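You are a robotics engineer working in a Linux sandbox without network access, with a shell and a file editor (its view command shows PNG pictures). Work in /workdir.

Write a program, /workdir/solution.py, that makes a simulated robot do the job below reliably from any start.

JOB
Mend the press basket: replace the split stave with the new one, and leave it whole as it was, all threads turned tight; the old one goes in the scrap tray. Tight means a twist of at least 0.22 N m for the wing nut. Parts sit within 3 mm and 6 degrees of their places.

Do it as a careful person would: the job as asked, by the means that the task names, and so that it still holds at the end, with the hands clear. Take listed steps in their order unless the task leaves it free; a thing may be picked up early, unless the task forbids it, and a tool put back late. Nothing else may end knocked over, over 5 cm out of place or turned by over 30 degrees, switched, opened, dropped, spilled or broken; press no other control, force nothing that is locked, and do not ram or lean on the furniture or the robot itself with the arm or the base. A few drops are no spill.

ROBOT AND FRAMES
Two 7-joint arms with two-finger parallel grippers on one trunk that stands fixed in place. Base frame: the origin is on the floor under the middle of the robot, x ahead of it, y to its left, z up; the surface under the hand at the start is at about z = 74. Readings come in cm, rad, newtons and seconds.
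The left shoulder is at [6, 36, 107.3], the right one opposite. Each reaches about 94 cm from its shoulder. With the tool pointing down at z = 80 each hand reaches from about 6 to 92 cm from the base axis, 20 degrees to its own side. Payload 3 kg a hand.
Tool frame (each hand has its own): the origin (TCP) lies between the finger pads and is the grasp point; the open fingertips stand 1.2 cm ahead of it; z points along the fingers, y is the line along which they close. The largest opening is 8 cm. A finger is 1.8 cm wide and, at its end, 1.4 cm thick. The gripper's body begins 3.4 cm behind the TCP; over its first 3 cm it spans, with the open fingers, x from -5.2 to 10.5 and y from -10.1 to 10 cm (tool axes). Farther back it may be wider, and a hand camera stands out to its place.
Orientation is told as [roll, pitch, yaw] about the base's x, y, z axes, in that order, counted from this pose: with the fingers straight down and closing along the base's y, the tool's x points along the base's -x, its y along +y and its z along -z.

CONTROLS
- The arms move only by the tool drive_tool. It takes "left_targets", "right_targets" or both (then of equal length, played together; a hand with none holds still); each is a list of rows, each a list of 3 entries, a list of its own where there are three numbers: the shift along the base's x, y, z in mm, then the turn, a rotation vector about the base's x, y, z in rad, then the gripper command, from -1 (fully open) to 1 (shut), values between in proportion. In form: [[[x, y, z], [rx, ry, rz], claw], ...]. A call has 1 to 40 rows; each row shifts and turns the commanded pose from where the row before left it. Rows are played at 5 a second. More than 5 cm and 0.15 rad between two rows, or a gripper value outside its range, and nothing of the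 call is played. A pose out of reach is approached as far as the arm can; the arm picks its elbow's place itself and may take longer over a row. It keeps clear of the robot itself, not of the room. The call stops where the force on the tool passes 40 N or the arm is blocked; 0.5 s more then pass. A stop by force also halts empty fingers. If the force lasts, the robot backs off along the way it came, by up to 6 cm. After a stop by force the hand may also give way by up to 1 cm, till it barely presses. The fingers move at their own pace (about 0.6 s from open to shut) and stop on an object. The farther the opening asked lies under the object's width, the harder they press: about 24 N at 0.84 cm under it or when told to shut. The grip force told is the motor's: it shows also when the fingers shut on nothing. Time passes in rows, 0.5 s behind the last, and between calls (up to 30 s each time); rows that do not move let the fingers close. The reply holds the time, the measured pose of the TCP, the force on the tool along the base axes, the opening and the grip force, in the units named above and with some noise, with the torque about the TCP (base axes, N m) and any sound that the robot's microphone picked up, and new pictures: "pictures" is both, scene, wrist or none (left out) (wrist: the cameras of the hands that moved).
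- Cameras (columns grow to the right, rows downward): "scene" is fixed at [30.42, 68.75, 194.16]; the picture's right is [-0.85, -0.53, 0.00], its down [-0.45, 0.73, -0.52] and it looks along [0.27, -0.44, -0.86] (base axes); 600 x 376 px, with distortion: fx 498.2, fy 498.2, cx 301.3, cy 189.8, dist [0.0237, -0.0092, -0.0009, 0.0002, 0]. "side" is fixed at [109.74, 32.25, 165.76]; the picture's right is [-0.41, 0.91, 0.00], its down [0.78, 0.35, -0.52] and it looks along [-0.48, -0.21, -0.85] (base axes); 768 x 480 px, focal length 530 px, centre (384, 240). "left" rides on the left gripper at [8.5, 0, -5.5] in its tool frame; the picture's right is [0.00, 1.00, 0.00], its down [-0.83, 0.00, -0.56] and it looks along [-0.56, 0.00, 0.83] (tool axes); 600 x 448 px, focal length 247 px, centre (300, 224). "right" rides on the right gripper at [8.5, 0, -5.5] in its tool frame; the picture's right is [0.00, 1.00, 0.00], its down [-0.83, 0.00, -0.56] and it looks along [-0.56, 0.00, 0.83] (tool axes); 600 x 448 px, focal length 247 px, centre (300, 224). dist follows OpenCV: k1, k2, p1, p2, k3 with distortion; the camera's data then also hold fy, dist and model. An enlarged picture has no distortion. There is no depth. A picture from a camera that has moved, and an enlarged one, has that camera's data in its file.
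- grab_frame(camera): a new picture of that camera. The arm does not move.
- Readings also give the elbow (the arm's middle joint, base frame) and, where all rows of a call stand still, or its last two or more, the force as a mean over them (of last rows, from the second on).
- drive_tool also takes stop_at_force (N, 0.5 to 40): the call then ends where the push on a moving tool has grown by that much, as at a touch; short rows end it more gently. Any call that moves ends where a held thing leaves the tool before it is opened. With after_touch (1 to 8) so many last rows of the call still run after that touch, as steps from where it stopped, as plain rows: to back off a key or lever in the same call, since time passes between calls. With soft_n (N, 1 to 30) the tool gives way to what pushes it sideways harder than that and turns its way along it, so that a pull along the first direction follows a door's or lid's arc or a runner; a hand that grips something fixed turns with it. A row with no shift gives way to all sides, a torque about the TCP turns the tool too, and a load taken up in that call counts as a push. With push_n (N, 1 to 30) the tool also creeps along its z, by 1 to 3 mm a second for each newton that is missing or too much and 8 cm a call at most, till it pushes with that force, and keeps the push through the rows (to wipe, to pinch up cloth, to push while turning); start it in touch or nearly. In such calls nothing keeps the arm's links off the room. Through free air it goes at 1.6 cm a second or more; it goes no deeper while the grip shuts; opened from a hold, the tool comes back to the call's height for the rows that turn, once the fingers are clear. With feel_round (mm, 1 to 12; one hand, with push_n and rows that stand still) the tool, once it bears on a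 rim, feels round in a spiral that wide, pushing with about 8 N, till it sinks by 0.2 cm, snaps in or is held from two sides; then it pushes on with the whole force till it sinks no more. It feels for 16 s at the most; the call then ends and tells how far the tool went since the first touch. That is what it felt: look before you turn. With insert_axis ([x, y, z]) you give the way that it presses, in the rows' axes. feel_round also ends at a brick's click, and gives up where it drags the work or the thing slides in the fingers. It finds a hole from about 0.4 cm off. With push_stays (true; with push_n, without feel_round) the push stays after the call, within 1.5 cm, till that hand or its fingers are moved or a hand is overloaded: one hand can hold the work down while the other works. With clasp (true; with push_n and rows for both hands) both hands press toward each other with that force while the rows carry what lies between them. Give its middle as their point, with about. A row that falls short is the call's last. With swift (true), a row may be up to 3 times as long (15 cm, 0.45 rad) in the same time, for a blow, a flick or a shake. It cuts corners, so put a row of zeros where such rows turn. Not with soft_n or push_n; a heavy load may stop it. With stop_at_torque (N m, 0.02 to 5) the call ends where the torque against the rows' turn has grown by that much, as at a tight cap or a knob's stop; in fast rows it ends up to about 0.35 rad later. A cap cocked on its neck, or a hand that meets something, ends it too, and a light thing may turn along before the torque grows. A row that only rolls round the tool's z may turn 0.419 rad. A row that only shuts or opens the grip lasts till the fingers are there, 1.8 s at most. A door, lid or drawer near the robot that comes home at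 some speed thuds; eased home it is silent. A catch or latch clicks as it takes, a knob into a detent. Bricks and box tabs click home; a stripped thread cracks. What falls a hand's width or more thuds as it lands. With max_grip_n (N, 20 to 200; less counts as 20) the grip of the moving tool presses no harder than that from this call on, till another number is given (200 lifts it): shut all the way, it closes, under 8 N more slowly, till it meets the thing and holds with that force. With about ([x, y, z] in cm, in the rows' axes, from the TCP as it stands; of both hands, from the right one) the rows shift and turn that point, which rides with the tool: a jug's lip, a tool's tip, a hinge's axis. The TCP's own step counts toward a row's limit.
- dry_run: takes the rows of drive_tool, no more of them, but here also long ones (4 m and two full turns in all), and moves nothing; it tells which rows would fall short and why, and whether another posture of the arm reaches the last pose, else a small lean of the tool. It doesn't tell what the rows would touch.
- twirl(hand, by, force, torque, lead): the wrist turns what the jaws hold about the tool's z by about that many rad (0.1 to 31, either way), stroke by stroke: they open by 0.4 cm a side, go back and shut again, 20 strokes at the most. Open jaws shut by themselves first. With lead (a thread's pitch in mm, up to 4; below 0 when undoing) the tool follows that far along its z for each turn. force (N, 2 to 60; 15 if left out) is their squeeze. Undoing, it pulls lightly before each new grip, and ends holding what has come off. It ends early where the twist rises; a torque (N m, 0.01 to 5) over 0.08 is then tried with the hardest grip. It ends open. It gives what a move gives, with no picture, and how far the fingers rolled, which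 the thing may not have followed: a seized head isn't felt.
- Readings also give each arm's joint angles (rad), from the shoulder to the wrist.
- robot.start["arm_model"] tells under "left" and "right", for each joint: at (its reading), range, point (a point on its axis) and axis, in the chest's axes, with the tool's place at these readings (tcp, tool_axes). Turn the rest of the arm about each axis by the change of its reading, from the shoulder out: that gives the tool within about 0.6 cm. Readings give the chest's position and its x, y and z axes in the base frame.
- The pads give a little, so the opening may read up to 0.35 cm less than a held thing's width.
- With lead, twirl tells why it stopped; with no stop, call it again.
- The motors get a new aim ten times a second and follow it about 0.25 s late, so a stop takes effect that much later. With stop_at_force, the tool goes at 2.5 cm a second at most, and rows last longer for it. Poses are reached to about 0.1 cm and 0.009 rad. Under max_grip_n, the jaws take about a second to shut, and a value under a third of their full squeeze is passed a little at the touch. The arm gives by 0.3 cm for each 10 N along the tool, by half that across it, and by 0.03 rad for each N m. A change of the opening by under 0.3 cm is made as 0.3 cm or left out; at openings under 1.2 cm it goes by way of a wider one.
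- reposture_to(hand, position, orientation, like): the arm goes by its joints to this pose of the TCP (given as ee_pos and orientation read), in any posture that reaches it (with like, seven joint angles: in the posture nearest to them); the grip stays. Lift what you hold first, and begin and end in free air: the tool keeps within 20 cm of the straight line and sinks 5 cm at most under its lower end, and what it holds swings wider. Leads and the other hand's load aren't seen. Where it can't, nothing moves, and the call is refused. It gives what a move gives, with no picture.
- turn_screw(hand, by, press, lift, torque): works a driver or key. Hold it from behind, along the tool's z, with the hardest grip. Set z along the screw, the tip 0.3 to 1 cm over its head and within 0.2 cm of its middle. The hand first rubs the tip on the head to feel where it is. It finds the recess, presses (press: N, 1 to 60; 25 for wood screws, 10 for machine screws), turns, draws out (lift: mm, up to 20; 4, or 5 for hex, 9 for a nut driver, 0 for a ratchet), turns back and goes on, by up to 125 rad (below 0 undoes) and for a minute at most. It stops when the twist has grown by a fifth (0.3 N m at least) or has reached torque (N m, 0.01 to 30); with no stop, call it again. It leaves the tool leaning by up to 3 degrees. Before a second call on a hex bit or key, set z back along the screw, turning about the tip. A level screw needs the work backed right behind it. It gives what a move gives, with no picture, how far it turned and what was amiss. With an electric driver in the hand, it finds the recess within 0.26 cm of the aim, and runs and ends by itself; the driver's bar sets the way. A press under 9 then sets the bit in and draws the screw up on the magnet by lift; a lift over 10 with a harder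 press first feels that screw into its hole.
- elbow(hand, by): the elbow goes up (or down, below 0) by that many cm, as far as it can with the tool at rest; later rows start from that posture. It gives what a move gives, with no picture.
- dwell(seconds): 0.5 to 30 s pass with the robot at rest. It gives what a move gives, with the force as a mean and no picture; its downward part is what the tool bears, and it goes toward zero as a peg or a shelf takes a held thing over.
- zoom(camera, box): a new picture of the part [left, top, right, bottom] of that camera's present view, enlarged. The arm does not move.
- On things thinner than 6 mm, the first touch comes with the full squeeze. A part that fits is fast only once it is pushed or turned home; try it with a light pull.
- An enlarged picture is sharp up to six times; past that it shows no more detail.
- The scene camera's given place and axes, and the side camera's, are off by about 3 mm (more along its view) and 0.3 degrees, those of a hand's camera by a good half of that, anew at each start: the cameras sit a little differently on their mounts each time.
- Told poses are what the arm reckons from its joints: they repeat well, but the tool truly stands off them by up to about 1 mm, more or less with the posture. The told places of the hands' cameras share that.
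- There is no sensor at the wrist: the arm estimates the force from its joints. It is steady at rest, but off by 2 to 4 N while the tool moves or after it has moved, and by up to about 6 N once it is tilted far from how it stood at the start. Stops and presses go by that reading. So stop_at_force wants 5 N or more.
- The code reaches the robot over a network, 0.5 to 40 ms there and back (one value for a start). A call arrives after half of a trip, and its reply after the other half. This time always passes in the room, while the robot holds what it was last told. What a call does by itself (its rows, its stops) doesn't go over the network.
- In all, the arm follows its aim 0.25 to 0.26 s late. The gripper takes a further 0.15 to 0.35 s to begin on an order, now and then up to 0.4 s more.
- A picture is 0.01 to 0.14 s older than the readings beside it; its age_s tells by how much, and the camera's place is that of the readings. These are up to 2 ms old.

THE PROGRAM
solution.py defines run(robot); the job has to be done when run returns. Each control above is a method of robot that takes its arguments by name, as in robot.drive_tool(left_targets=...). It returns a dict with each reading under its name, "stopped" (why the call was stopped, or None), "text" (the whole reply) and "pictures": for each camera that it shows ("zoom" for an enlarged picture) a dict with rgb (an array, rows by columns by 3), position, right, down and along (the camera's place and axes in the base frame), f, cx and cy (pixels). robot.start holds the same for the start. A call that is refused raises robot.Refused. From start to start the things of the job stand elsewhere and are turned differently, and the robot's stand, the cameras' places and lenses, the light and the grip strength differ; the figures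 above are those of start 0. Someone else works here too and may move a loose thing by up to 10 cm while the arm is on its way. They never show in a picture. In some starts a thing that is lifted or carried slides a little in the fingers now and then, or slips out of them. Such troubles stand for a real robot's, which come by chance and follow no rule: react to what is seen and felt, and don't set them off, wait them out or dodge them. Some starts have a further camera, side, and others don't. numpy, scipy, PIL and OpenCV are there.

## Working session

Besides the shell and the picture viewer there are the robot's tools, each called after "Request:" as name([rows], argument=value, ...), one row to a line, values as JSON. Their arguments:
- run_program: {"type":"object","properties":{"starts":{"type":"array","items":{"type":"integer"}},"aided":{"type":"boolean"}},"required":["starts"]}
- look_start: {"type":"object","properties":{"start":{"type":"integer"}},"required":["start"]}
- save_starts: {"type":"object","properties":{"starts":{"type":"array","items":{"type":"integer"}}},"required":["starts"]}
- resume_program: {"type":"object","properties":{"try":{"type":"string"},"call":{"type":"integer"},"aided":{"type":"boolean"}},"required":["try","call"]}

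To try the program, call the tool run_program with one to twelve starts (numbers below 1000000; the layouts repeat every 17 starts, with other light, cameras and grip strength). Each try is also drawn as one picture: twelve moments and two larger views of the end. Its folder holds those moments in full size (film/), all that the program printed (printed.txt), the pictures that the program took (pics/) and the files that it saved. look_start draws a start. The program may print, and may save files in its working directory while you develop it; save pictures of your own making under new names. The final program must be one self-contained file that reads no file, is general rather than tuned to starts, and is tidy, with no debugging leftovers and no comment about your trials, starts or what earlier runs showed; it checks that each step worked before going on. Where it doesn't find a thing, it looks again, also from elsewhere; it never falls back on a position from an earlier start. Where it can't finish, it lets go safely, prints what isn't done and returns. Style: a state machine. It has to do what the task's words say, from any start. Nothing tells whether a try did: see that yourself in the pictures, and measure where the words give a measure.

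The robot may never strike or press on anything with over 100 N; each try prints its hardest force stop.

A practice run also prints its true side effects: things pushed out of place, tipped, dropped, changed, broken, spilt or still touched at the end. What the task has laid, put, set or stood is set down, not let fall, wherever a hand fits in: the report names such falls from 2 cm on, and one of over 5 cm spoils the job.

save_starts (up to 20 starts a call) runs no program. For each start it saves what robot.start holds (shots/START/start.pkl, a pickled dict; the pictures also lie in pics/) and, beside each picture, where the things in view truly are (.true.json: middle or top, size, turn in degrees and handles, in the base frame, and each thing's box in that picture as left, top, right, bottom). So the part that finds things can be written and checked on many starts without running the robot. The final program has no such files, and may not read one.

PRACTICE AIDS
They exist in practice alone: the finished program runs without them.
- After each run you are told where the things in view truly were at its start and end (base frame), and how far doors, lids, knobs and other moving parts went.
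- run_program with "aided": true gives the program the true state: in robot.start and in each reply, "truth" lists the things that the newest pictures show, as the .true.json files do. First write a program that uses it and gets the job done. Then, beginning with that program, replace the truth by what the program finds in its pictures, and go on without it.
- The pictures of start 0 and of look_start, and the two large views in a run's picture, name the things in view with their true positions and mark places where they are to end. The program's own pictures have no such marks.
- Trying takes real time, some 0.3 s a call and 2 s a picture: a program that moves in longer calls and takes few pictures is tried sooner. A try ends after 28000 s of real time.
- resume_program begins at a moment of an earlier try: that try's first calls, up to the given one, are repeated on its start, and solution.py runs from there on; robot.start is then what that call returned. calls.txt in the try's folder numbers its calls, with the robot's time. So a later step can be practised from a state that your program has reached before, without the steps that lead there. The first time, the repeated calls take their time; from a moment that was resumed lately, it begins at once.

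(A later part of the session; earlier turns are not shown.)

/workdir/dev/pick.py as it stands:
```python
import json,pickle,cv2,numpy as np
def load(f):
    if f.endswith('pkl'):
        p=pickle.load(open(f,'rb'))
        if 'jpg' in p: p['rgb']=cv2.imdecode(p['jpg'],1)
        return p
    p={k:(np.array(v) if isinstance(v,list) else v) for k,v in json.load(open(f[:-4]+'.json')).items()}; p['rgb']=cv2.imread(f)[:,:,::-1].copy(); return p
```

```bash
cd /workdir && cat src/80_job*
```

```text
# --------------------------------------------------------------------------------------
# The job
# --------------------------------------------------------------------------------------
TIGHT_AIM = 0.6  # N m: well over the 0.22 asked, as the arm's estimate of the twist is coarse
VISITS = 8  # how often one state may be entered for one rod


class Job(Handler):
    """Each state does one step, checks it, and returns the state that follows."""

    def __init__(self, robot):
        super().__init__(robot)
        self.rod = 0
        self.slot = None
        self.scrapped = False
        self.tight = set(self.nuts)
        self.interrupted = None
        self.setbacks = Counter()

    @property
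    def nut(self):
        return self.nuts[self.rod]

    def survey(self):
        for ahead in (52, 64, 40):
            views = self.survey_views(ahead)
            middle = np.array([62, 0, self.level])
            if not self.pick_out(self.basket, views, middle, 55, (1.0, 1.0, 1.0, 0, 0, 0.3)):
                continue
            self.level = middle[2] = self.basket.pose.p[2]
            if self.pick_out(self.tray, views, middle, 55) and self.pick_out(self.holder, views, middle + HOLDER_SEAT * Z, 55):
                self.new.pose = self.holder.pose
                self.first_survey = ahead, views
                self.map_table(views)
                return self.unscrew
        raise Trouble("the basket, the new stave and the scrap tray were not all found")

    # Taking the basket apart
    def sight_nut(self, grip, wrist_turn):
        """Measures the nut on its rod from just above; gives the tool's pose for this grip."""
        arm, nut = self.arm, self.nut

        def vantage(basket):
            place = basket * self.mounted[nut]
            return arm.facing(place(5.6 * Z), place.yaw + grip, wrist_turn)

        for _ in range(3):
            self.sight(self.basket, vantage)
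            place = self.mounted[nut]
            view = arm.look((self.basket.pose * place)(nut.middle), nut.span)
            fit = self.measure_on_basket(nut, view, turned_copies(place, 8), (0.2, 0.2, 0.3, 0, 0, 0.3), 0.6)
            if fit.support < 0.45 or length((fit.pose.p - place.p)[:2]) > 0.5:
                self.unmount(nut)
                nut.astray = True
                raise Trouble("the wing nut is not on its rod")
            self.mount(nut, on_rod(self.rod, fit.pose.p[2], fit.pose.yaw))
            goal = arm.facing(nut.pose(NUT_GRIP * Z), nut.pose.yaw + grip, arm.wrist_turn(arm.goal))
            if abs(arm.wrist_turn(goal) - wrist_turn) < PI / 2 + 0.1:
                break
        return goal

    def let_nut_go(self, grip):
        """Leaves the nut on its rod, and notes how it is turned there."""
        on_basket = self.basket.pose.inverse() * upright(self.arm.pose.p - NUT_GRIP * Z, self.arm.pose.yaw - grip)
        self.mount(self.nut, on_rod(self.rod, on_basket.p[2], on_basket.yaw))
        self.arm.jaws(opening_for(NUT_SPAN)).rest().step(3.9 * Z, pace=2).play()

    def nut_comes_off(self):
        """A light pull tells whether the thread still holds the nut."""
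        arm = self.arm
        seat, height = arm.goal, arm.pose.p[2]
        arm.step(0.2 * Z).rest().play()
        if arm.pose.p[2] - height > 0.11 and not arm.step(1.4 * Z, pace=0.25).play(stop_at_force=8):
            return True
        arm.move(seat).play()
        return False

    def unscrew(self):
        nut = self.nut
        if nut not in self.mounted:
            return self.park_nut
        arm = self.take_hand((self.basket.pose * self.mounted[nut]).p)
        if nut in self.tight:
            arm.pinch(self.sight_nut(BY_HUB, -0.9), NUT_HUB, nut.name, opening_for(NUT_SPAN))
            seized = arm.roll(1.7, 0.2).rest().play(stop_at_torque=1.1)
            self.let_nut_go(BY_HUB)
            if seized:
                raise Trouble("the wing nut does not turn")
            self.tight.remove(nut)
        arm.pinch(self.sight_nut(BY_WINGS, -1.0), NUT_SPAN, nut.name)
        to_go = (NUT_PERCH - self.mounted[nut].p[2]) / THREAD_PITCH * 2
        stroke = PI / 2 - arm.wrist_turn(arm.goal)
        for count in range(22):
            start = arm.pose
            arm.roll(stroke).rest().play()
            if count > min(to_go - 3, 9) and self.nut_comes_off():
                nut.pose = upright(arm.pose(NUT_GRIP * Z), arm.pose.yaw - BY_WINGS)
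                arm.carry(nut, nut.grips[0])
                self.unmount(nut)
                return self.park_nut
            rise = THREAD_PITCH * stroke / (2 * PI) if count < to_go else 0.0
            axis = at_height((start.p + arm.pose.p) / 2, arm.goal.p[2] + rise)
            arm.jaws(opening_for(NUT_SPAN)).roll(-PI).step(axis - arm.goal.p).jaws(0).rest().play()
            stroke = PI
            if abs(arm.width - NUT_SPAN) > 0.3:
                raise Trouble("the wing nut did not follow the fingers")
        raise Trouble("the wing nut does not come off")

    def park_nut(self):
        self.put_aside(self.nut)
        if self.new in self.mounted:
            return self.perch_nut
        if self.rod == 0:
            self.rod = 1
            return self.unscrew
        return self.lift_hoop

    def lift_hoop(self):
        hoop = self.hoop
        if hoop in self.mounted:
            hoop.pose = self.basket.pose * HOOP_ON_BASKET
            arm, grip = self.choose_grip(hoop, turned_copies(self.hoop_spot))
            self.put_to_work(arm)
            view = self.sight(self.basket, lambda basket: (basket * HOOP_ON_BASKET * grip.tool).shifted(4.5 * Z))
            if self.measure_on_basket(hoop, view, [HOOP_ON_BASKET], (0.2, 0.2, 0.2, 0, 0, 0.03)).support < 0.45:
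                raise Trouble("the hoop is not to be seen on the basket")
            self.take(hoop, grip)
        return self.park_hoop

    def park_hoop(self):
        self.put_aside(self.hoop)
        return self.find_split_stave if self.slot is None else self.straighten_staves

    # The staves
    def find_split_stave(self):
        view = self.sight(self.basket, self.overview)
        tops = np.array([(self.basket.pose * slot)(rectangle(0.7, 0.2, STAVE_LENGTH)) for slot in SLOTS])
        sound = view.spread(view.colour("wood"), tops)[0].mean(1)
        order = np.argsort(sound)
        if sound[order[1]] - sound[order[0]] < 0.3:
            raise Trouble("no one stave stands out as the split one")
        self.slot = int(order[0])
        self.unmount(self.staves[self.slot])
        self.staves[self.slot] = self.new
        self.mount(self.old, SLOTS[self.slot])
        if abs(wrap((self.basket.pose * SLOTS[self.slot]).yaw - self.new.pose.yaw)) > PI / 2:
            self.new.pose = self.new.pose * HALF_TURN
        return self.pull_stave

    def pull_stave(self):
        old, slot = self.old, SLOTS[self.slot]

        def grip_at(arm, basket):
            return arm.facing((basket * slot)(STAVE_GRIP * Z), (basket * slot).yaw)

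        def ease(arm):
            laying = plan_laying(self, arm, Pose(STAVE_GRIP * Z, TOOL_DOWN))[0]
            return min(arm.ease(grip_at(arm, self.basket.pose)), laying, 4) + 0.5 * (arm is self.arm)

        if old in self.mounted:
            arm = self.put_to_work(max(self.arms, key=ease))
            view = self.sight(self.basket, lambda basket: grip_at(arm, basket).shifted(6.5 * Z))
            if self.measure_stave(old, view)[0] < 0.3:
                old.pose = self.basket.pose * slot
            self.take(old, max(old.grips[:2], key=lambda grip: (old.pose * grip.tool).R[:, 0] @ arm.goal.R[:, 0]))
        return self.scrap_stave

    def over_tray(self, tray):
        return self.overview(tray.shifted(-3 * flat(self.arm.heading(tray.p))))

    def tip_into_tray(self):
        """Lays down a stave that is held upright; tells whether the arm has a way to."""
        arm = self.arm
        margin, path, lying = plan_laying(self, arm, arm.hold)
        if margin < 0:
            return False
        arm.move(Pose(at_height(path[0].p, arm.goal.p[2]), path[0].R)).move(path[0].shifted(3.6 * Z), 3).play()
        arm.move(path[0].shifted(-1.0 * Z), 0.4).play(stop_at_force=6)
        if abs(arm.pose.p[2] - path[0].p[2]) > 0.8:
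            raise Trouble("the split stave did not come down on the tray's floor")
        for pose in path[1:]:
            arm.move(pose, 0.5)
        arm.rest().play()
        arm.release(14)
        self.old.pose = lying
        return True

    def lower_into_tray(self):
        """Sets down a stave that is held lying; tells whether the arm has a way to."""
        rests = [rest for rest in self.old.rests if rest[0] == 0]
        place = self.choose_place(self.tray.pose.shifted(TRAY_FLOOR * Z), rests, np.arange(12) * 2 * STEP)
        if place:
            self.set_down(place)
        return bool(place)

    def in_tray(self, stave):
        corners = (self.tray.pose.inverse() * stave)(STAVE_CORNERS)
        return np.all(abs(corners[:, :2]) < TRAY_HALF) and corners[:, 2].min() < TRAY_FLOOR + 0.5

    def scrap_stave(self):
        if not self.holds(self.old):
            if self.old.misses >= 2 and self.in_tray(self.old.pose):
                return self.check_scrap
            floor = self.tray.pose.shifted(TRAY_FLOOR * Z)
            self.pick_up(self.old, [upright(floor.p, k * PI / 2) * rest for _, rest in self.old.rests for k in range(4)])
        self.sight(self.tray, self.over_tray)
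        self.arm.check_hold()
        if self.tip_into_tray() if self.arm.grip.usual else self.lower_into_tray():
            return self.check_scrap
        self.park(for_both=True)
        return self.scrap_stave

    def check_scrap(self):
        old, tray = self.old, self.tray
        self.take_hand(tray.pose.p)
        view = self.sight(tray, self.over_tray)
        floor = tray.pose(TRAY_FLOOR * Z)
        tries = [old.pose] + [pose for _, pose in likely_poses(scan_edges, [view], old.shape, ON_ITS_SIDE[:2], floor, 6)]
        fit = max((fit_about(Pose(pose(old.middle)), [view], old.shape, pose, ON_TABLE, 1.0, [tray.solid()])
                   for pose in tries), key=merit)
        old.astray = True
        if merit(fit) < 0.6 or not self.in_tray(fit.pose):
            return self.scrap_stave
        old.pose, self.scrapped = fit.pose, True
        return self.set_new_stave

    def set_new_stave(self):
        slot = SLOTS[self.slot]
        arm = self.fetch(self.new, self.basket.pose * slot)

        def over_pocket(basket):
            return arm.tool_for(arm.place_for(basket * slot)).shifted((CLEAR - STAVE_GRIP - STAVE_SEAT) * Z)

        outward = (ROUND_BASKET - STAVE_CIRCLE) * unit(at_height(slot.p, 0))
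        self.sight(self.basket, lambda basket: over_pocket(basket).shifted(basket.R @ outward))
        self.sight(self.basket, over_pocket)
        if not (arm.check_hold() and arm.insert(arm.place_for(self.basket.pose * slot))):
            raise Trouble("the new stave did not go into its pocket")
        arm.release()
        self.mount(self.new, slot)
        return self.straighten_staves

    def stand_staves_up(self, view):
        """Pinches upright the staves that the view shows leaning; tells whether there were any."""
        leaning = [slot for stave, slot in zip(self.staves, SLOTS) if self.measure_stave(stave, view)[1] > 0.3]
        for slot in leaning:
            top = (self.basket.pose * slot).shifted(STAVE_GRIP * Z)
            arm = self.take_hand(top.p)
            grip = arm.facing(top.p, top.yaw)
            self.go(grip.shifted(4.5 * Z))
            arm.pinch(grip, STAVE_THICKNESS, "leaning stave", opening=4.8)
            arm.release()
        return bool(leaning)

    def straighten_staves(self):
        """A stave left leaning would miss the groove under the hoop."""
        view = self.sight(self.basket, self.overview)
        if self.measure_stave(self.new, view)[0] < 0.35:
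            self.unmount(self.new)
            self.new.astray = True
            return self.set_new_stave
        return self.straighten_staves if self.stand_staves_up(view) else self.seat_hoop

    # Putting the basket together
    def seat_hoop(self):
        arm = self.fetch(self.hoop, self.basket.pose * HOOP_ON_BASKET)
        self.sight(self.basket, lambda basket: arm.tool_for(arm.place_for(basket * HOOP_ON_BASKET)).shifted(4.8 * Z))
        if not (arm.check_hold() and abs(arm.lower(arm.place_for(self.basket.pose * HOOP_ON_BASKET), 8)) < 0.35):
            raise Trouble("the hoop did not go down over the rods and the staves")
        arm.release()
        self.mount(self.hoop, HOOP_ON_BASKET)
        return self.check_hoop

    def check_hoop(self):
        view = self.sight(self.basket, self.overview)
        fit = self.measure_on_basket(self.hoop, view, [HOOP_ON_BASKET], (0.2, 0.2, 0.3, 0.03, 0.03, 0.03))
        if fit.support < 0.45 or fit.pose.p[2] + STAVE_CIRCLE * fit.pose.tilt > HOOP_SEAT + 0.35:
            self.unmount(self.hoop)
            self.hoop.astray = True
            return self.park_hoop
        self.rod = 0
        return self.perch_nut

    def perch_nut(self):
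        """Sets the nut on the tip of its rod."""
        perch = on_rod(self.rod, NUT_PERCH)
        arm = self.fetch(self.nut, self.basket.pose * perch)
        self.sight(self.basket, lambda basket: arm.tool_for(arm.place_for(basket * perch)).shifted(2.8 * Z))
        seen = arm.check_hold()
        rod = self.basket.pose * on_rod(self.rod, 0)
        fit = fit_shape([arm.look(rod(ROD_TOP * Z), 4.0)], ROD_TIP, rod, (0.1, 0.1, 0, 0, 0, 0), 0.25)
        shift = fit.pose.p - rod.p if fit.support > 0.4 else np.zeros(3)
        if not (seen and arm.insert(arm.place_for(self.basket.pose * perch).shifted(shift))):
            raise Trouble("the wing nut did not go onto its rod")
        arm.release(3.9)
        self.mount(self.nut, on_rod(self.rod, NUT_PERCH, self.nut.pose.yaw - self.basket.pose.yaw))
        return self.tighten

    def nip_up(self, idle):
        """Turns on in small steps while the nut resists; gives the twist that it ends with."""
        arm, twists = self.arm, []
        while arm.wrist_turn(arm.goal) > -2.6:
            arm.roll(-0.025 if twists and twists[-1] > TIGHT_AIM else -0.05).rest().play()
            twists.append(arm.twist - idle)
            if len(twists) >= 3 and not 0.1 < np.mean(twists[-3:]) < TIGHT_AIM:
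                break
        return np.mean(twists[-3:]) if len(twists) >= 3 else 0.0

    def tighten(self):
        nut = self.nut
        if nut not in self.mounted:
            return self.perch_nut
        arm = self.take_hand((self.basket.pose * self.mounted[nut]).p)
        arm.pinch(self.sight_nut(BY_HUB, 1.0), NUT_HUB, nut.name, opening_for(NUT_SPAN))
        to_go = self.mounted[nut].p[2] - NUT_SEAT
        grip = arm.goal
        stroke = arm.wrist_turn(grip) + PI / 2
        idle = [arm.twist]
        arm.step(-0.12 * Z).play()
        for _ in range(22):
            start, left = arm.pose, stroke
            while left > 0.05:
                before = arm.goal.yaw
                if not arm.roll(-left, 0.4 if to_go > 0.2 else 0.2).rest().play(stop_at_torque=0.45):
                    break
                if self.nip_up(np.median(idle)) >= TIGHT_AIM:
                    self.let_nut_go(BY_HUB)
                    self.tight.add(nut)
                    return self.check_nut
                left -= (before - arm.goal.yaw + 0.1) % (2 * PI) - 0.1
            sunk = min(THREAD_PITCH * stroke / (2 * PI), max(to_go, 0))
            to_go -= sunk
            grip = Pose(at_height((start.p + arm.pose.p) / 2, grip.p[2] - sunk), turn((PI - stroke) * Z) @ grip.R)
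            arm.jaws(opening_for(NUT_SPAN)).roll((grip.yaw - arm.goal.yaw) % (2 * PI)).move(grip)
            arm.jaws(0).rest().step(-0.12 * Z).play()
            idle.append(arm.twist)
            stroke = PI
            if abs(arm.width - NUT_HUB) > 0.7:
                raise Trouble("the wing nut did not follow the fingers")
        raise Trouble("the wing nut does not get tight")

    def check_nut(self):
        if self.nut not in self.mounted:
            return self.perch_nut
        self.sight_nut(BY_HUB, self.arm.wrist_turn(self.arm.goal))
        if self.mounted[self.nut].p[2] > NUT_SEAT + 0.35:
            return self.unscrew
        if self.rod == 0:
            self.rod = 1
            return self.perch_nut
        return None

    # The machine
    def recover(self):
        """Frees the hand after a step that failed; a load that keeps failing is set down to be taken anew."""
        arm, state = self.arm, self.interrupted
        if not arm:
            return state
        rise = float(np.clip(self.level + CLEAR + 1 - arm.goal.p[2], 0, 4.5))
        if not arm.load:
            arm.release(rise)
            return state
        arm.step(rise * Z, pace=1).play()
        if self.setbacks[state, self.rod] % 2:
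            return state
        self.park()
        return self.straighten_staves if state == self.seat_hoop else state

    def give_up(self):
        checks = [(self.scrapped, "the split stave is not in the scrap tray"),
                  (self.new in self.mounted, "the new stave is not in the basket"),
                  (self.hoop in self.mounted, "the hoop is not on the basket"),
                  (all(nut in self.tight and nut in self.mounted for nut in self.nuts), "not both wing nuts are tight")]
        print("Not done: " + ("; ".join(text for done, text in checks if not done) or "the last check"))
        if self.arm and self.arm.load:
            self.attempt(self.park)
        if self.arm and self.arm.load:
            self.attempt(self.lower_anywhere)

    def lower_anywhere(self):
        self.arm.step((self.level - self.arm.goal.p[2]) * Z, pace=0.5).play(stop_at_force=6)
        self.arm.release()

    def attempt(self, step, *arguments):
        """Runs a step; if it fails, says why and returns the state that recovers."""
        try:
            return step(*arguments)
        except Trouble as trouble:
            print(f"{step.__name__}: {trouble}")
            for arm in self.arms:
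                arm.rows, arm.goal = [], arm.pose
            if step != self.recover:
                self.interrupted = step
            self.setbacks[self.interrupted, self.rod] += 1
            return self.recover

    def work(self):
        state, visits = self.survey, Counter()
        while state:
            visits[state, self.rod] += 1
            if visits[state, self.rod] > (4 * VISITS if state == self.recover else VISITS):
                self.give_up()
                break
            state = self.attempt(state)
        for arm in sorted(self.arms, key=lambda arm: arm is not self.arm):
            self.attempt(self.withdraw, arm)


def run(robot):
    Job(robot).work()
```

```bash
cd /workdir && cat src/30_parts* src/40_fit*
```

```text
# --------------------------------------------------------------------------------------
# The parts. Each has its origin under its middle; the basket's x runs through the two rods.
# --------------------------------------------------------------------------------------
ROD_OFFSET, ROD_TOP = 8.6, 12.8
STAVE_LENGTH, STAVE_WIDTH, STAVE_THICKNESS = 10.0, 2.7, 1.2
STAVE_CIRCLE, STAVE_SEAT, HOLDER_SEAT = 5.8, 1.0, 0.8
HOOP_SEAT, HOOP_HEIGHT, HOOP_WALL = 9.8, 1.6, 2.3
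NUT_SEAT, NUT_PERCH, NUT_SPAN, NUT_HUB, THREAD_PITCH = 11.4, 12.15, 4.2, 1.8, 0.125
PAN_RADIUS = 10.6
TRAY_HALF, TRAY_FLOOR, TRAY_RIM = np.array([9.0, 6.0]), 0.4, 3.2

RODS_AT = [(side * ROD_OFFSET, 0) for side in (1, -1)]
SLOTS = [upright(STAVE_CIRCLE * flat(a) + STAVE_SEAT * Z, a + PI / 2) for a in (np.arange(10) + 0.5) * PI / 5]
WING = [(0.7, 0.2), (1.2, 0.3), (2.1, 1.2), (2.1, 2.1), (1.8, 2.4), (1.2, 2.3), (0.7, 1.2)]
STAVE_CORNERS = np.vstack([block(1.35, 0.6, 0.2, 9.8), block(1.15, 0.4, 0, 10)])

NUT = solid_shape([cylinder(NUT_HUB / 2, 0, 1.2)]
                  + [np.array([[side * x, y, z] for x, z in WING for y in (-0.225, 0.225)]) for side in (1, -1)],
                  0.12, "brass", [circle(0.425, 1.2, 16)])
HOOP = solid_shape(ring([decagon(6.95, 0), decagon(6.95, 1.6), decagon(4.65, 1.6), decagon(4.65, 0)])
                   + [block(1.4, 1.1, 1.0, 1.6, (side * 8.3, 0)) for side in (1, -1)],
                   0.3, "red", [circle(0.61, 1.6, 16, at) for at in RODS_AT])
ROD_TIP = solid_shape([np.vstack([cylinder(0.4, NUT_SEAT, 12.65, 24), circle(0.3, ROD_TOP, 24)])], 0.06, "grey")
PAN = (solid_shape(ring([circle(10.6, 0, 36), circle(10.6, 2.2, 36), circle(10.3, 2.2, 36), circle(10.3, 0, 36)])
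                   + ring([decagon(6.8, 0), decagon(6.8, 2.4), decagon(4.7, 2.4), decagon(4.7, 0)])
                   + [cylinder(10.35, 0, 1.0, 36)], 0.5, "red")
       + solid_shape([cylinder(0.4, 1.0, 10.3, 12, at) for at in RODS_AT], 1.0)
       + solid_shape([cylinder(0.82, 10.2, 10.8, 6, at) for at in RODS_AT]
                     + [np.vstack([cylinder(0.4, 10.7, 12.65, 12, at), circle(0.3, ROD_TOP, 12, at)]) for at in RODS_AT],
                     0.2, "grey"))
STAVE = solid_shape([STAVE_CORNERS], 0.4, "wood")
OLD_STAVE = solid_shape([STAVE_CORNERS], 0.4, "weathered")
HOLDER = solid_shape([block(3.2, 2.55, -HOLDER_SEAT, 0), block(2.45, 1.35, -0.1, 1.6)], 0.3, "white")
TRAY = solid_shape([np.vstack([cylinder(1.1, 0, TRAY_RIM, 16, corner[:2])
                               for corner in rectangle(*(TRAY_HALF - 1.1), 0)])], 0.4, "grey")
TRAY_WALLS = solid_shape(ring([rectangle(*(TRAY_HALF - inset), z) for inset in (0, 0.5) for z in (0, TRAY_RIM)])
                         + [block(*TRAY_HALF, 0, TRAY_FLOOR)], 0.6)
HOOP_ON_BASKET = upright(HOOP_SEAT * Z, 0)


def on_rod(rod, height, yaw=0.0):
    return upright((*RODS_AT[rod], height), yaw)


def finger_shape(width):
    """What the hand hides from its own camera, in the tool's frame."""
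    near, solids = width / 2, [block(3.0, 10, -5, -3.4, (-2.1, 0))]
    for side in (1, -1):
        solids.append(block(1.0, 0.8, -1.5, 1.4, (0, side * (near + 0.78))))
        solids.append(np.vstack([rectangle(1.0, 0.9, -1.0, (0, side * (near + 0.95))),
                                 rectangle(1.0, 1.1 + 0.04 * width, -3.6, (0, side * (1.7 + 0.52 * width)))]))
    return solid_shape(solids, 5.0)


@lru_cache(None)
def hand_shape(width):
    """The room that the hand takes up: body, fittings, camera, flange and fingers."""
    solids = [np.vstack([rectangle(2.2, 10.4, -3.3), rectangle(3.2, 10.4, -11)]), block(1.4, 1.9, -8.5, -4.2, (-4, 0)),
              np.array([[x, y, z] for x, z in ((2, -8), (9.2, -4.2), (11.3, -6.8), (9, -9), (2, -11)) for y in (-2, 2)]),
              cylinder(4.8, -24, -10.5, 8), block(2.2, 5, -16, -11, (0, 5))]
    for side in (1, -1):
        tip = (0, side * (width / 2 + 0.7))
        solids += [block(0.9, 0.7, -0.7, 1.2, tip),
                   np.vstack([rectangle(0.9, 0.7, -0.7, tip), rectangle(1.1, 0.9, -3.4, (0, side * (width / 2 + 1.7)))])]
    return solid_shape(solids, 0.8)


# --------------------------------------------------------------------------------------
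# Ways to hold the parts, to set them down, and ways in which they may lie after a fall
# --------------------------------------------------------------------------------------
Grip = namedtuple("Grip", "tool width usual")  # the tool's pose in the part's frame
NUT_GRIP, HOOP_GRIP, STAVE_GRIP = 1.7, 1.45, 8.9  # the TCP's height over each part's foot
BY_HUB, BY_WINGS = 0.0, PI / 2  # the tool's yaw against the nut's
STEP = PI / 12


def grips_at(point, yaw, width, pitches=None):
    """Grips that shut on the point across yaw: the usual ones from above, or the pitched ones."""
    return [Grip(Pose(point, pointing(yaw + half, pitch * STEP)), width, pitches is None)
            for half in (0, PI) for pitch in pitches or [0]]


def opening_for(width):
    return min(width + 2.2, 5.7)


NUT_GRIPS = (grips_at(NUT_GRIP * Z, BY_WINGS, NUT_SPAN) + grips_at(NUT_GRIP * Z, BY_HUB, NUT_HUB, range(-3, 4))
             + [grip for skew in (0, -0.25, 0.25) for grip in grips_at(NUT_GRIP * Z, BY_WINGS + skew, NUT_SPAN, range(24))])
HOOP_GRIPS = [grip for yaw in np.array([0, 5, 1, 4, 6, 9]) * PI / 5
              for grip in grips_at(STAVE_CIRCLE * flat(yaw + PI / 2) + HOOP_GRIP * Z, yaw, HOOP_WALL)]
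STAVE_GRIPS = (grips_at(STAVE_GRIP * Z, 0, STAVE_THICKNESS)
               + [grip for yaw, width in ((0, STAVE_THICKNESS), (PI / 2, STAVE_WIDTH))
                  for height, pitches in ((STAVE_GRIP, range(-6, 7)), (STAVE_LENGTH - STAVE_GRIP, range(6, 19)),
                                          (STAVE_LENGTH / 2, (*range(3, 10), *range(15, 22))))
                  for grip in grips_at(height * Z, yaw, width, pitches)])

# A rest is (cost, turn from upright). A nut let go with a small lean settles on its foot.
ON_ITS_SIDE = [side * PI / 2 * axis for side in (1, -1) for axis in (X, Y)]
NUT_RESTS = [(0, 0 * X)] + [(cost, side * steps * STEP * X) for side in (1, -1)
                            for cost, steps in ((0.4, 1), (2, 2), (5, 6), (8, 8))]
HOOP_RESTS = [(0, 0 * X)]
NEW_RESTS = [(0, 0 * X), (1, PI * X)] + [(5, rotation) for rotation in ON_ITS_SIDE]
OLD_RESTS = [(5, 0 * X)] + [(0, rotation) for rotation in ON_ITS_SIDE]

NUT_FALLS = [k * STEP * X for k in (0, 6, 8)]
HOOP_FALLS = [0 * X] + [lean * axis for lean in (0.3, 0.6) for axis in (X, Y)]
STAVE_FALLS = [0 * X] + [k * STEP * axis for k in range(1, 7) for axis in (X, Y)]
END_OVER_END = Pose(STAVE_LENGTH * Z, turn(PI * X))


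# --------------------------------------------------------------------------------------
# Fitting a shape's edges to pictures
# --------------------------------------------------------------------------------------
Fit = namedtuple("Fit", "pose support count mount")
Trace = namedtuple("Trace", "point normal target strength")
UPRIGHT = (1.0, 1.0, 0.0, 0.0, 0.0, 0.3)
FREE = (1.0, 1.0, 1.0, 0.3, 0.3, 0.3)


def visible_edges(view, eye, shape, pose, blockers):
    """Edge points of the shape that the view shows, with their normals in the picture."""
    edges = shape.edges
    local_eye = pose.inverse()(eye.p)
    sight = local_eye - edges.point
    sight /= np.linalg.norm(sight, axis=1)[:, None]
    a, b = (sight * edges.face_a).sum(1), (sight * edges.face_b).sum(1)
    outline = a * b < 0
    index = np.flatnonzero(outline | (edges.sharp & (np.minimum(a, b) > 0.12)))
    world = pose(edges.point[index])
    index = index[view.shows(world, eye, margin=3)]
    index = index[~shape.hides(edges.point[index], local_eye)]
    for blocker in blockers:
        index = index[~blocker.hides(pose(edges.point[index]), eye.p)]
    point = edges.point[index]
    pixel = view.project(pose(point), eye)
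    tangent = view.project(pose(point + 0.05 * edges.along[index]), eye) - pixel
    tangent /= np.linalg.norm(tangent, axis=1)[:, None] + 1e-9
    normal = tangent[:, ::-1] * [1, -1]
    outward = view.project(pose(point + 0.05 * (edges.face_a + edges.face_b)[index]), eye) - pixel
    normal *= np.where((normal * outward).sum(1) < 0, -1, 1)[:, None]
    return point, pixel, normal, outline[index], edges.colour[index]


def trace_edges(view, eye, shape, pose, blockers, reach):
    """For each visible edge point, the picture's best few edges within reach (px) across it."""
    point, pixel, normal, outline, colours = visible_edges(view, eye, shape, pose, blockers)
    if len(point) < 3:
        return None
    steps = np.arange(-reach - 4, reach + 5)
    line = pixel[:, None] + steps[None, :, None] * normal[:, None]
    tangent = normal[:, None, ::-1] * [1, -1]
    profile = np.mean([sample(view.image, line + s * tangent) for s in (-2, 0, 2)], 0)
    slope = np.linalg.norm(profile[:, 2:] - profile[:, :-2], axis=2) / (profile[:, 1:-1].mean(2) + 40)
    before, here, after = slope[:, 2:-4], slope[:, 3:-3], slope[:, 4:-2]
    strength = np.where((here >= before) & (here > after), edge_strength(here), 0)
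    member = np.zeros(line.shape[:2])
    for colour in np.unique(colours):
        member[colours == colour] = sample(view.colour(colour), line[colours == colour])
    inner, outer = member[:, 1:-7], member[:, 7:-1]
    strength *= 0.1 + 0.9 * np.where(outline[:, None], inner, np.maximum(inner, outer))
    offset = steps[4:-4] + np.clip(0.5 * (before - after) / np.minimum(before - 2 * here + after, -1e-6), -0.5, 0.5)
    best = np.argsort(-strength, axis=1)[:, :4]
    target = (pixel * normal).sum(1)[:, None] + np.take_along_axis(offset, best, 1)
    return Trace(point, normal, target, np.take_along_axis(strength, best, 1))


def linearise(view, eye, pose, trace, width):
    """Misses (px), their weights, and how they change with the pose and the camera's mount."""
    seen = eye.inverse()(pose(trace.point))
    miss = trace.target - (view.project(pose(trace.point), eye) * trace.normal).sum(1)[:, None]
    weight = trace.strength * np.exp(-0.5 * (miss / width) ** 2)
    total = weight.sum(1)
    gradient = np.column_stack([trace.normal, -(trace.normal * seen[:, :2]).sum(1) / seen[:, 2]])
    gradient *= view.focal / seen[:, 2:]
    local = gradient @ eye.R.T @ pose.R
    jacobian = np.hstack([local, np.cross(trace.point, local), -gradient, -np.cross(seen, gradient)])
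    return (weight * miss).sum(1) / (total + 1e-9), total / (total + 0.15), jacobian, weight.max(1)


def fit_shape(views, shape, pose, slack=UPRIGHT, reach=0.5, blockers=(), mount_slack=(0,) * 6):
    """Moves the pose until the shape's edges lie on the pictures' edges.

    slack tells how far (cm, rad) the pose may move along and about its own axes, mount_slack the
    same for the camera on the hand; reach (cm) is how far off the edges may be at first.
    """
    slack = np.array(list(slack) + list(mount_slack), float)
    moved = np.zeros(12)
    matches = np.zeros(0)
    for share in (1.0, 0.4, 0.15):
        traces = []
        for view in views:
            eye = view.eye.nudged(moved[6:])
            pixels = int(np.clip(share * reach * view.focal / length(pose.p - eye.p), 3, 60))
            trace = trace_edges(view, eye, shape, pose, list(blockers) + view.blockers, pixels)
            if trace:
                traces.append((view, trace, pixels))
        if not traces:
            return Fit(pose, 0.0, 0, np.zeros(6))
        for narrowing in (0.6, 0.6, 0.45, 0.33, 0.25, 0.2):
            matrix, vector = np.eye(12), -moved / np.where(slack > 0, slack, 1)
            matches = []
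            for view, trace, pixels in traces:
                width = max(0.9, narrowing * pixels)
                miss, weight, jacobian, match = linearise(view, view.eye.nudged(moved[6:]), pose, trace, width)
                jacobian = jacobian * slack
                weight = weight * 0.3 / width ** 2
                matrix += jacobian.T @ (jacobian * weight[:, None])
                vector += jacobian.T @ (weight * miss)
                matches.append(match)
            step = np.linalg.solve(matrix, vector) * slack
            pose = pose.nudged(step[:6])
            moved += step
    matches = np.concatenate(matches)
    return Fit(pose, float(np.minimum(matches / 0.5, 1).mean()), len(matches), moved[6:])


def fit_about(frame, views, shape, pose, slack, reach, blockers=()):
    """Like fit_shape, with the slack along and about the axes of another frame."""
    offset = frame.inverse() * pose
    fit = fit_shape(views, shape.placed(offset), frame, slack, reach, blockers)
    return fit._replace(pose=fit.pose * offset)


def merit(fit):
    return fit.support * min(1, fit.count / 20)


def best_fit(views, shape, poses, slack=UPRIGHT, reach=0.5, blockers=()):
    """Fits from each of the poses, and refines the one that the pictures bear out best."""
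    best = max((fit_shape(views, shape, pose, slack, reach, blockers) for pose in poses), key=merit)
    return fit_shape(views, shape, best.pose, slack, reach / 2, blockers)


def turned_copies(pose, count=5):
    return [pose * upright((0, 0, 0), k * PI / count) for k in range(count)]


def fit_standing(views, shape, centre, radius, slack):
    """The best fit of an upright shape anywhere round centre."""
    fits = [Fit(Pose(), 0.0, 0, None)]
    for score, place in scan_colours(views, shape, centre, radius, 3):
        if score > 0.08:
            rough = fit_shape(views, shape, place, slack, 1.0).pose
            fits.append(best_fit(views, shape, turned_copies(rough), slack, 1.0))
    return max(fits, key=merit)


def scan_edges(views, shape, centre, radius, count):
    """The places where the pictures have most edges along the shape's."""
    def layer(grid, kind):
        view, direction = kind
        size = 1 + round(length(grid[1, 0] - grid[0, 0]) * view.focal / length(centre - view.eye.p))
        values, shown = view.spread(cv2.dilate(view.edges[direction] * view.changed, np.ones((size, size))), grid)
        return values * shown

    def rate(pose, mean_under):
        points, kinds = [], []
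        for view in views:
            point, _, normal, _, _ = visible_edges(view, view.eye, shape, pose, ())
            directions = np.rint(np.arctan2(normal[:, 1], normal[:, 0]) * DIRECTIONS / PI).astype(int) % DIRECTIONS
            points += list(point)
            kinds += zip(repeat(view), directions.tolist())
        every = 1 + len(points) // 200
        return mean_under(pose(np.reshape(points, (-1, 3)))[::every], kinds[::every])

    return sweep(shape, centre, radius, layer, rate, count)


def likely_poses(scan, views, shape, rotations, centre, radius):
    """The scan's best (score, pose) pairs for the shape, as it rests on centre's level in these ways."""
    rests = [shape.resting(rotation) for rotation in rotations]
    return [(score, place * rest) for rest in rests
            for score, place in scan(views, shape.placed(rest), centre, radius, 2) if score > 0.06]


def fit_any_way(views, shape, poses, blockers):
    """The best fit of a shape that may lie in any way, starting from these poses."""
    middle = shape.edges.point.mean(0)

    def refit(pose, reach):
        return fit_about(Pose(pose(middle)), views, shape, pose, FREE, reach, blockers)

    best = max((refit(pose, 1.0) for pose in poses), key=merit)
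    best = max((refit(pose, 0.8) for pose in turned_copies(best.pose, 10)), key=merit)
    return refit(best.pose, 0.4)
```

```bash
cd /workdir && cat dev/devlog.py dev/inject.py dev/lg.sh dev/lib.py; ls runs/013_start29 | head -30
```

```text
# ---- development logging (not part of the final program)
import pickle, time, sys, traceback, os
LOG=open(os.environ.get('FAKE_LOG','log.txt'),'w'); SAVE='FAKE_LOG' not in os.environ
def log(*a): print(*a,file=LOG,flush=True)
_call=Link.call
def _r(v,n=2): return np.round(np.asarray(v,float),n).tolist()
def _truth(link): return [(t['name'],t.get('centre',t.get('top')),t['yaw'],t.get('tilt')) for t in (getattr(link,'truth',None) or []) if t['name']!='stave' or t.get('tilt')]
def _logged(self,control,**k):
    Link.last=self
    r=_call(self,control,**k); self.n=getattr(self,'n',0)+1
    if 'truth' in r: self.truth=r['truth']
    if 'left_ee_pos' in r:
        hs=[h for h in('left','right') if h+'_targets' in k or k.get('hand')==h] or ['left']
        for h in hs:
            g=lambda n:r[h+'_'+n]
            extra=[l[:200] for l in r['text'].split('\n') if l and not l.startswith(('left_','right_','chest','time_s','stopped in')) and 'joints allow' not in l]
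            log('#%d'%self.n,h[0],'t',r['time_s'],g('ee_pos'),g('orientation'),'F',g('force'),'T',g('torque')[2],'w',g('grip_width'),'q7',g('joint angles')[6],{a:b for a,b in k.items() if 'targets' not in a} or '',(r['stopped'] or '')[:130],extra or '')
    elif r.get('pictures'): self.pic=dict(next(iter(r['pictures'].values())))
    return r
Link.call=_logged
_look=Arm.look
def _looked(self,*a,**k):
    v=_look(self,*a,**k); p=self.link.pic; who=sys._getframe(1).f_code.co_name
    p.update(tag=who,tcp=self.pose.p,R=self.pose.R,width=self.width,hand=self.side,truth=getattr(self.link,'truth',None),mount=self.mount,tone=self.table_tone,
             load=self.load and self.load.name,hold=self.load and (self.hold.p,self.hold.R))
    if SAVE:
        p['jpg']=cv2.imencode('.png',p.pop('rgb'),[cv2.IMWRITE_PNG_COMPRESSION,1])[1]
        pickle.dump(p,open('pic_%03d_%s.pkl'%(self.link.n,who),'wb'))
    log('#%d'%self.link.n,'look',who,'f',round(v.focal),_truth(self.link))
    return v
Arm.look=_looked
def _show(x):
    if isinstance(x,Fit): return '%s sup %.2f n %d %s'%(_show(x.pose),x.support,x.count,_r(x.mount,4) if x.mount is not None and x.mount.any() else '')
    if isinstance(x,Pose): return '%s yaw %.1f tilt %.1f'%(_r(x.p),math.degrees(x.yaw),math.degrees(x.tilt))
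    if isinstance(x,Arm): return x.side
    if isinstance(x,Grip): return 'grip(%s w%.1f usual %s)'%(_show(x.tool),x.width,x.usual)
    if isinstance(x,(list,tuple)): return '['+'; '.join(map(_show,x[:6]))+']'
    if isinstance(x,(np.ndarray,float,np.floating)): return str(_r(x))
    return str(x)
_depth=[0]
def _wrapfit(name):
    f=globals()[name]
    def g(*a,**k):
        t0=time.process_time(); _depth[0]+=1
        try: r=f(*a,**k)
        finally: _depth[0]-=1
        if not _depth[0]: log('     ',name,sys._getframe(1).f_code.co_name,_show(r),'%.1fs'%(time.process_time()-t0))
        return r
    globals()[name]=g
for _n in('fit_shape','best_fit','fit_standing','fit_about','fit_any_way','likely_poses'): _wrapfit(_n)
def _wrapstate(cls,name,show=False):
    f=getattr(cls,name)
    def g(self,*a,**k):
        t0=time.process_time()
        if not show: log('==',name,*[x.name for x in a if isinstance(x,Part)])
        try: r=f(self,*a,**k)
        except Trouble as e:
            log('!!',name,e)
            raise
        if show: log('      ->',name,_show(r),(_r(self.hold.p),_r(turn_vector(self.hold.R@TOOL_DOWN),3)) if name=='check_hold' else '','%.1fs'%(time.process_time()-t0))
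        return r
    g.__name__=name; setattr(cls,name,g)
for _n in 'survey unscrew park_nut lift_hoop park_hoop find_split_stave pull_stave scrap_stave check_scrap set_new_stave straighten_staves seat_hoop check_hoop perch_nut tighten check_nut recover give_up calibrate search_standing search_loose inspect pick_up park'.split():
    if hasattr(Job,_n): _wrapstate(Job,_n)
for _c,_n in((Arm,'lower'),(Arm,'check_hold'),(Job,'nip_up'),(Bench,'free_spot'),(Bench,'measure_stave'),(Job,'nut_comes_off'),(Job,'choose_grip'),(Job,'choose_place'),(Job,'still_there')):
    if hasattr(_c,_n): _wrapstate(_c,_n,True)
_run=run
def run(robot):
    try: _run(robot)
    except Exception: log(traceback.format_exc()); raise
    log('END')


# ---- development only: lets go of parts on purpose in mid-carry, to practise the recovery
_LAY={0:(70,13),1:(44,3),2:(65,11),3:(68,12),4:(79,18),5:(72,3),6:(74,-4),7:(62,10),8:(71,18),9:(66,5),10:(70,1),11:(60,6),12:(49,14),13:(59,-1),14:(70,7),15:(55,8),16:(71,5)}
_PLAN={4:'new b1',13:'o0 hb new',14:'ho new b0',15:'o1 old hb',16:'old new b1',12:'o0 old new',0:'o1 old hb',1:'old new b0',2:'ho old new',3:'o0 old b0',5:'old new b1',6:'o1 old new hb',
       7:'o0 old new',8:'old new b0',9:'ho old b1',10:'o1 new hb',11:'old new b1'}
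_attempt=Job.attempt
def _att(self,step,*a):
    Link.job=self; self.doing=step.__name__; return _attempt(self,step,*a)
Job.attempt=_att
_plain=Link.call
def _inject(self,control,**k):
    j=Link.job; arm=j.arm; key=arm and arm.side+'_targets'
    if control=='drive_tool' and arm and arm.load and list(k)==[key]:
        if not hasattr(j,'plan'):
            lay=min(_LAY,key=lambda l:length(j.basket.pose.p[:2]-_LAY[l])); j.plan=_PLAN[lay].split(); j.rng=np.random.default_rng(int(j.basket.pose.p[0]*1e4)); log('PLAN',lay,j.plan)
        tag={'park_nut':'o%d'%j.rod,'perch_nut':'b%d'%j.rod,'park_hoop':'ho','seat_hoop':'hb','scrap_stave':'old','set_new_stave':'new'}.get(j.doing)
        rows=k[key]; way=np.cumsum([length(r[0][:2])/10 for r in rows])
        if tag in j.plan and way[-1]>8:
            j.plan.remove(tag); i=int(np.searchsorted(way,j.rng.uniform(.05,.7)*way[-1])); claw=1-(arm.width+1.5)/4
            new=rows[:i]+[[a,b,claw] for a,b,c in rows[i:i+2]]+[[[0,0,0],[0,0,0],claw]]*2+[[[0,0,0],[0,0,0],1.0]]
            log('INJECT',tag,i,len(rows))
            r=dict(_plain(self,control,**{key:new[-40:]})); r['stopped']='stopped: the held thing left the tool'; return r
    return _plain(self,control,**k)
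Link.call=_inject
#!/bin/sh
# lg.sh run range : log without truth lists
sed -e "s/ \[('.*$//" -e 's/stopped in row \([0-9]*\) ([a-z]* hand): the \([a-z]*\) .*/STOP r\1 \2/' -e "s/'stop_at_//" /workdir/runs/$1/log.txt | sed -n "$2" | cut -c1-${W:-170}
import sys,glob,time,os,pickle,json; sys.path.insert(0,'/workdir/dev')
from pick import load
for f in sorted(glob.glob('/workdir/src/[0-9]*.py')): exec(compile(open(f).read(),f,'exec'))
def draw(view,shapes,eye=None,bl=()):
    im=np.clip(view.image,0,255).astype('u1')[:,:,::-1].copy()
    for shape in shapes:
        pt,px,n,o,c=visible_edges(view,eye or view.eye,shape,Pose(),list(bl)+view.blockers)
        for q,oo in zip(px,o): cv2.circle(im,(int((q[0]-.5)*16),int((q[1]-.5)*16)),14,(0,255,0) if oo else (255,255,0),-1,cv2.LINE_AA,4)
    return im
def tile(ims,n,out='/workdir/dev/t.png',sc=1):
    ims=[cv2.resize(i,None,fx=sc,fy=sc,interpolation=cv2.INTER_AREA if sc<1 else cv2.INTER_NEAREST) for i in ims]
    while len(ims)%n: ims.append(ims[0]*0)
    cv2.imwrite(out,np.vstack([np.hstack(ims[i:i+n]) for i in range(0,len(ims),n)]))
def mkview(p,tone=None,mount=None):
    bl=[finger_shape(p['width']).placed(Pose(p['tcp'],p['R']))]
    return View(p,p.get('mount',np.zeros(6)) if mount is None else mount,p.get('tone',np.zeros(3)) if tone is None else tone,bl)
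def tabletone(v):
    t,s=v.spread(tone_of(v.image),level_grid((68,10),45,1,74)[33:58]); return np.median(t[s],0)
def truth(p,n): return [t for t in p['truth'] if t['name']==n]
class Rb: pass
def job(s):
    r=Rb(); r.start=pickle.load(open(f'/workdir/shots/{s%17}/start.pkl','rb')); j=Job(r)
    T={t['name']:t for f in glob.glob(f'/workdir/shots/{s%17}/pics/*.true.json') for t in json.load(open(f))['things']}
    P=lambda n,z: upright([*T[n].get('centre',T[n].get('top'))[:2],z],math.radians(T[n]['yaw']))
    j.basket.pose=P('juice pan',74); j.tray.pose=P('basket scrap',74); j.new.pose=j.holder.pose=P('new stave',74.8); j.arm=j.arms[0]
    return j
def roomjob(s,run='012'):
    j=job(s); vs=[]
    for f in sorted(glob.glob(f'/workdir/runs/{run}_start{s}/pic_*survey_views.pkl'))[:2]:
        p=load(f); v=mkview(p); v.table_tone=tabletone(v); vs.append(v)
    j.map_table(vs); return j
calls.txt
film
film.png
log.txt
pic_002_survey_views.pkl
pic_004_survey_views.pkl
pic_007_sight.pkl
pic_009_turned_views.pkl
pic_011_turned_views.pkl
pic_013_sight.pkl
pic_014_sight_nut.pkl
pic_021_sight.pkl
pic_022_sight_nut.pkl
pic_064_survey_views.pkl
pic_066_survey_views.pkl
pic_069_inspect.pkl
pic_071_turned_views.pkl
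pic_073_turned_views.pkl
pic_076_sight.pkl
pic_078_turned_views.pkl
pic_080_turned_views.pkl
pic_084_survey_views.pkl
pic_086_survey_views.pkl
pic_089_inspect.pkl
pic_091_turned_views.pkl
pic_093_turned_views.pkl
pic_098_survey_views.pkl
pic_100_survey_views.pkl
pic_103_inspect.pkl
pic_105_turned_views.pkl
```

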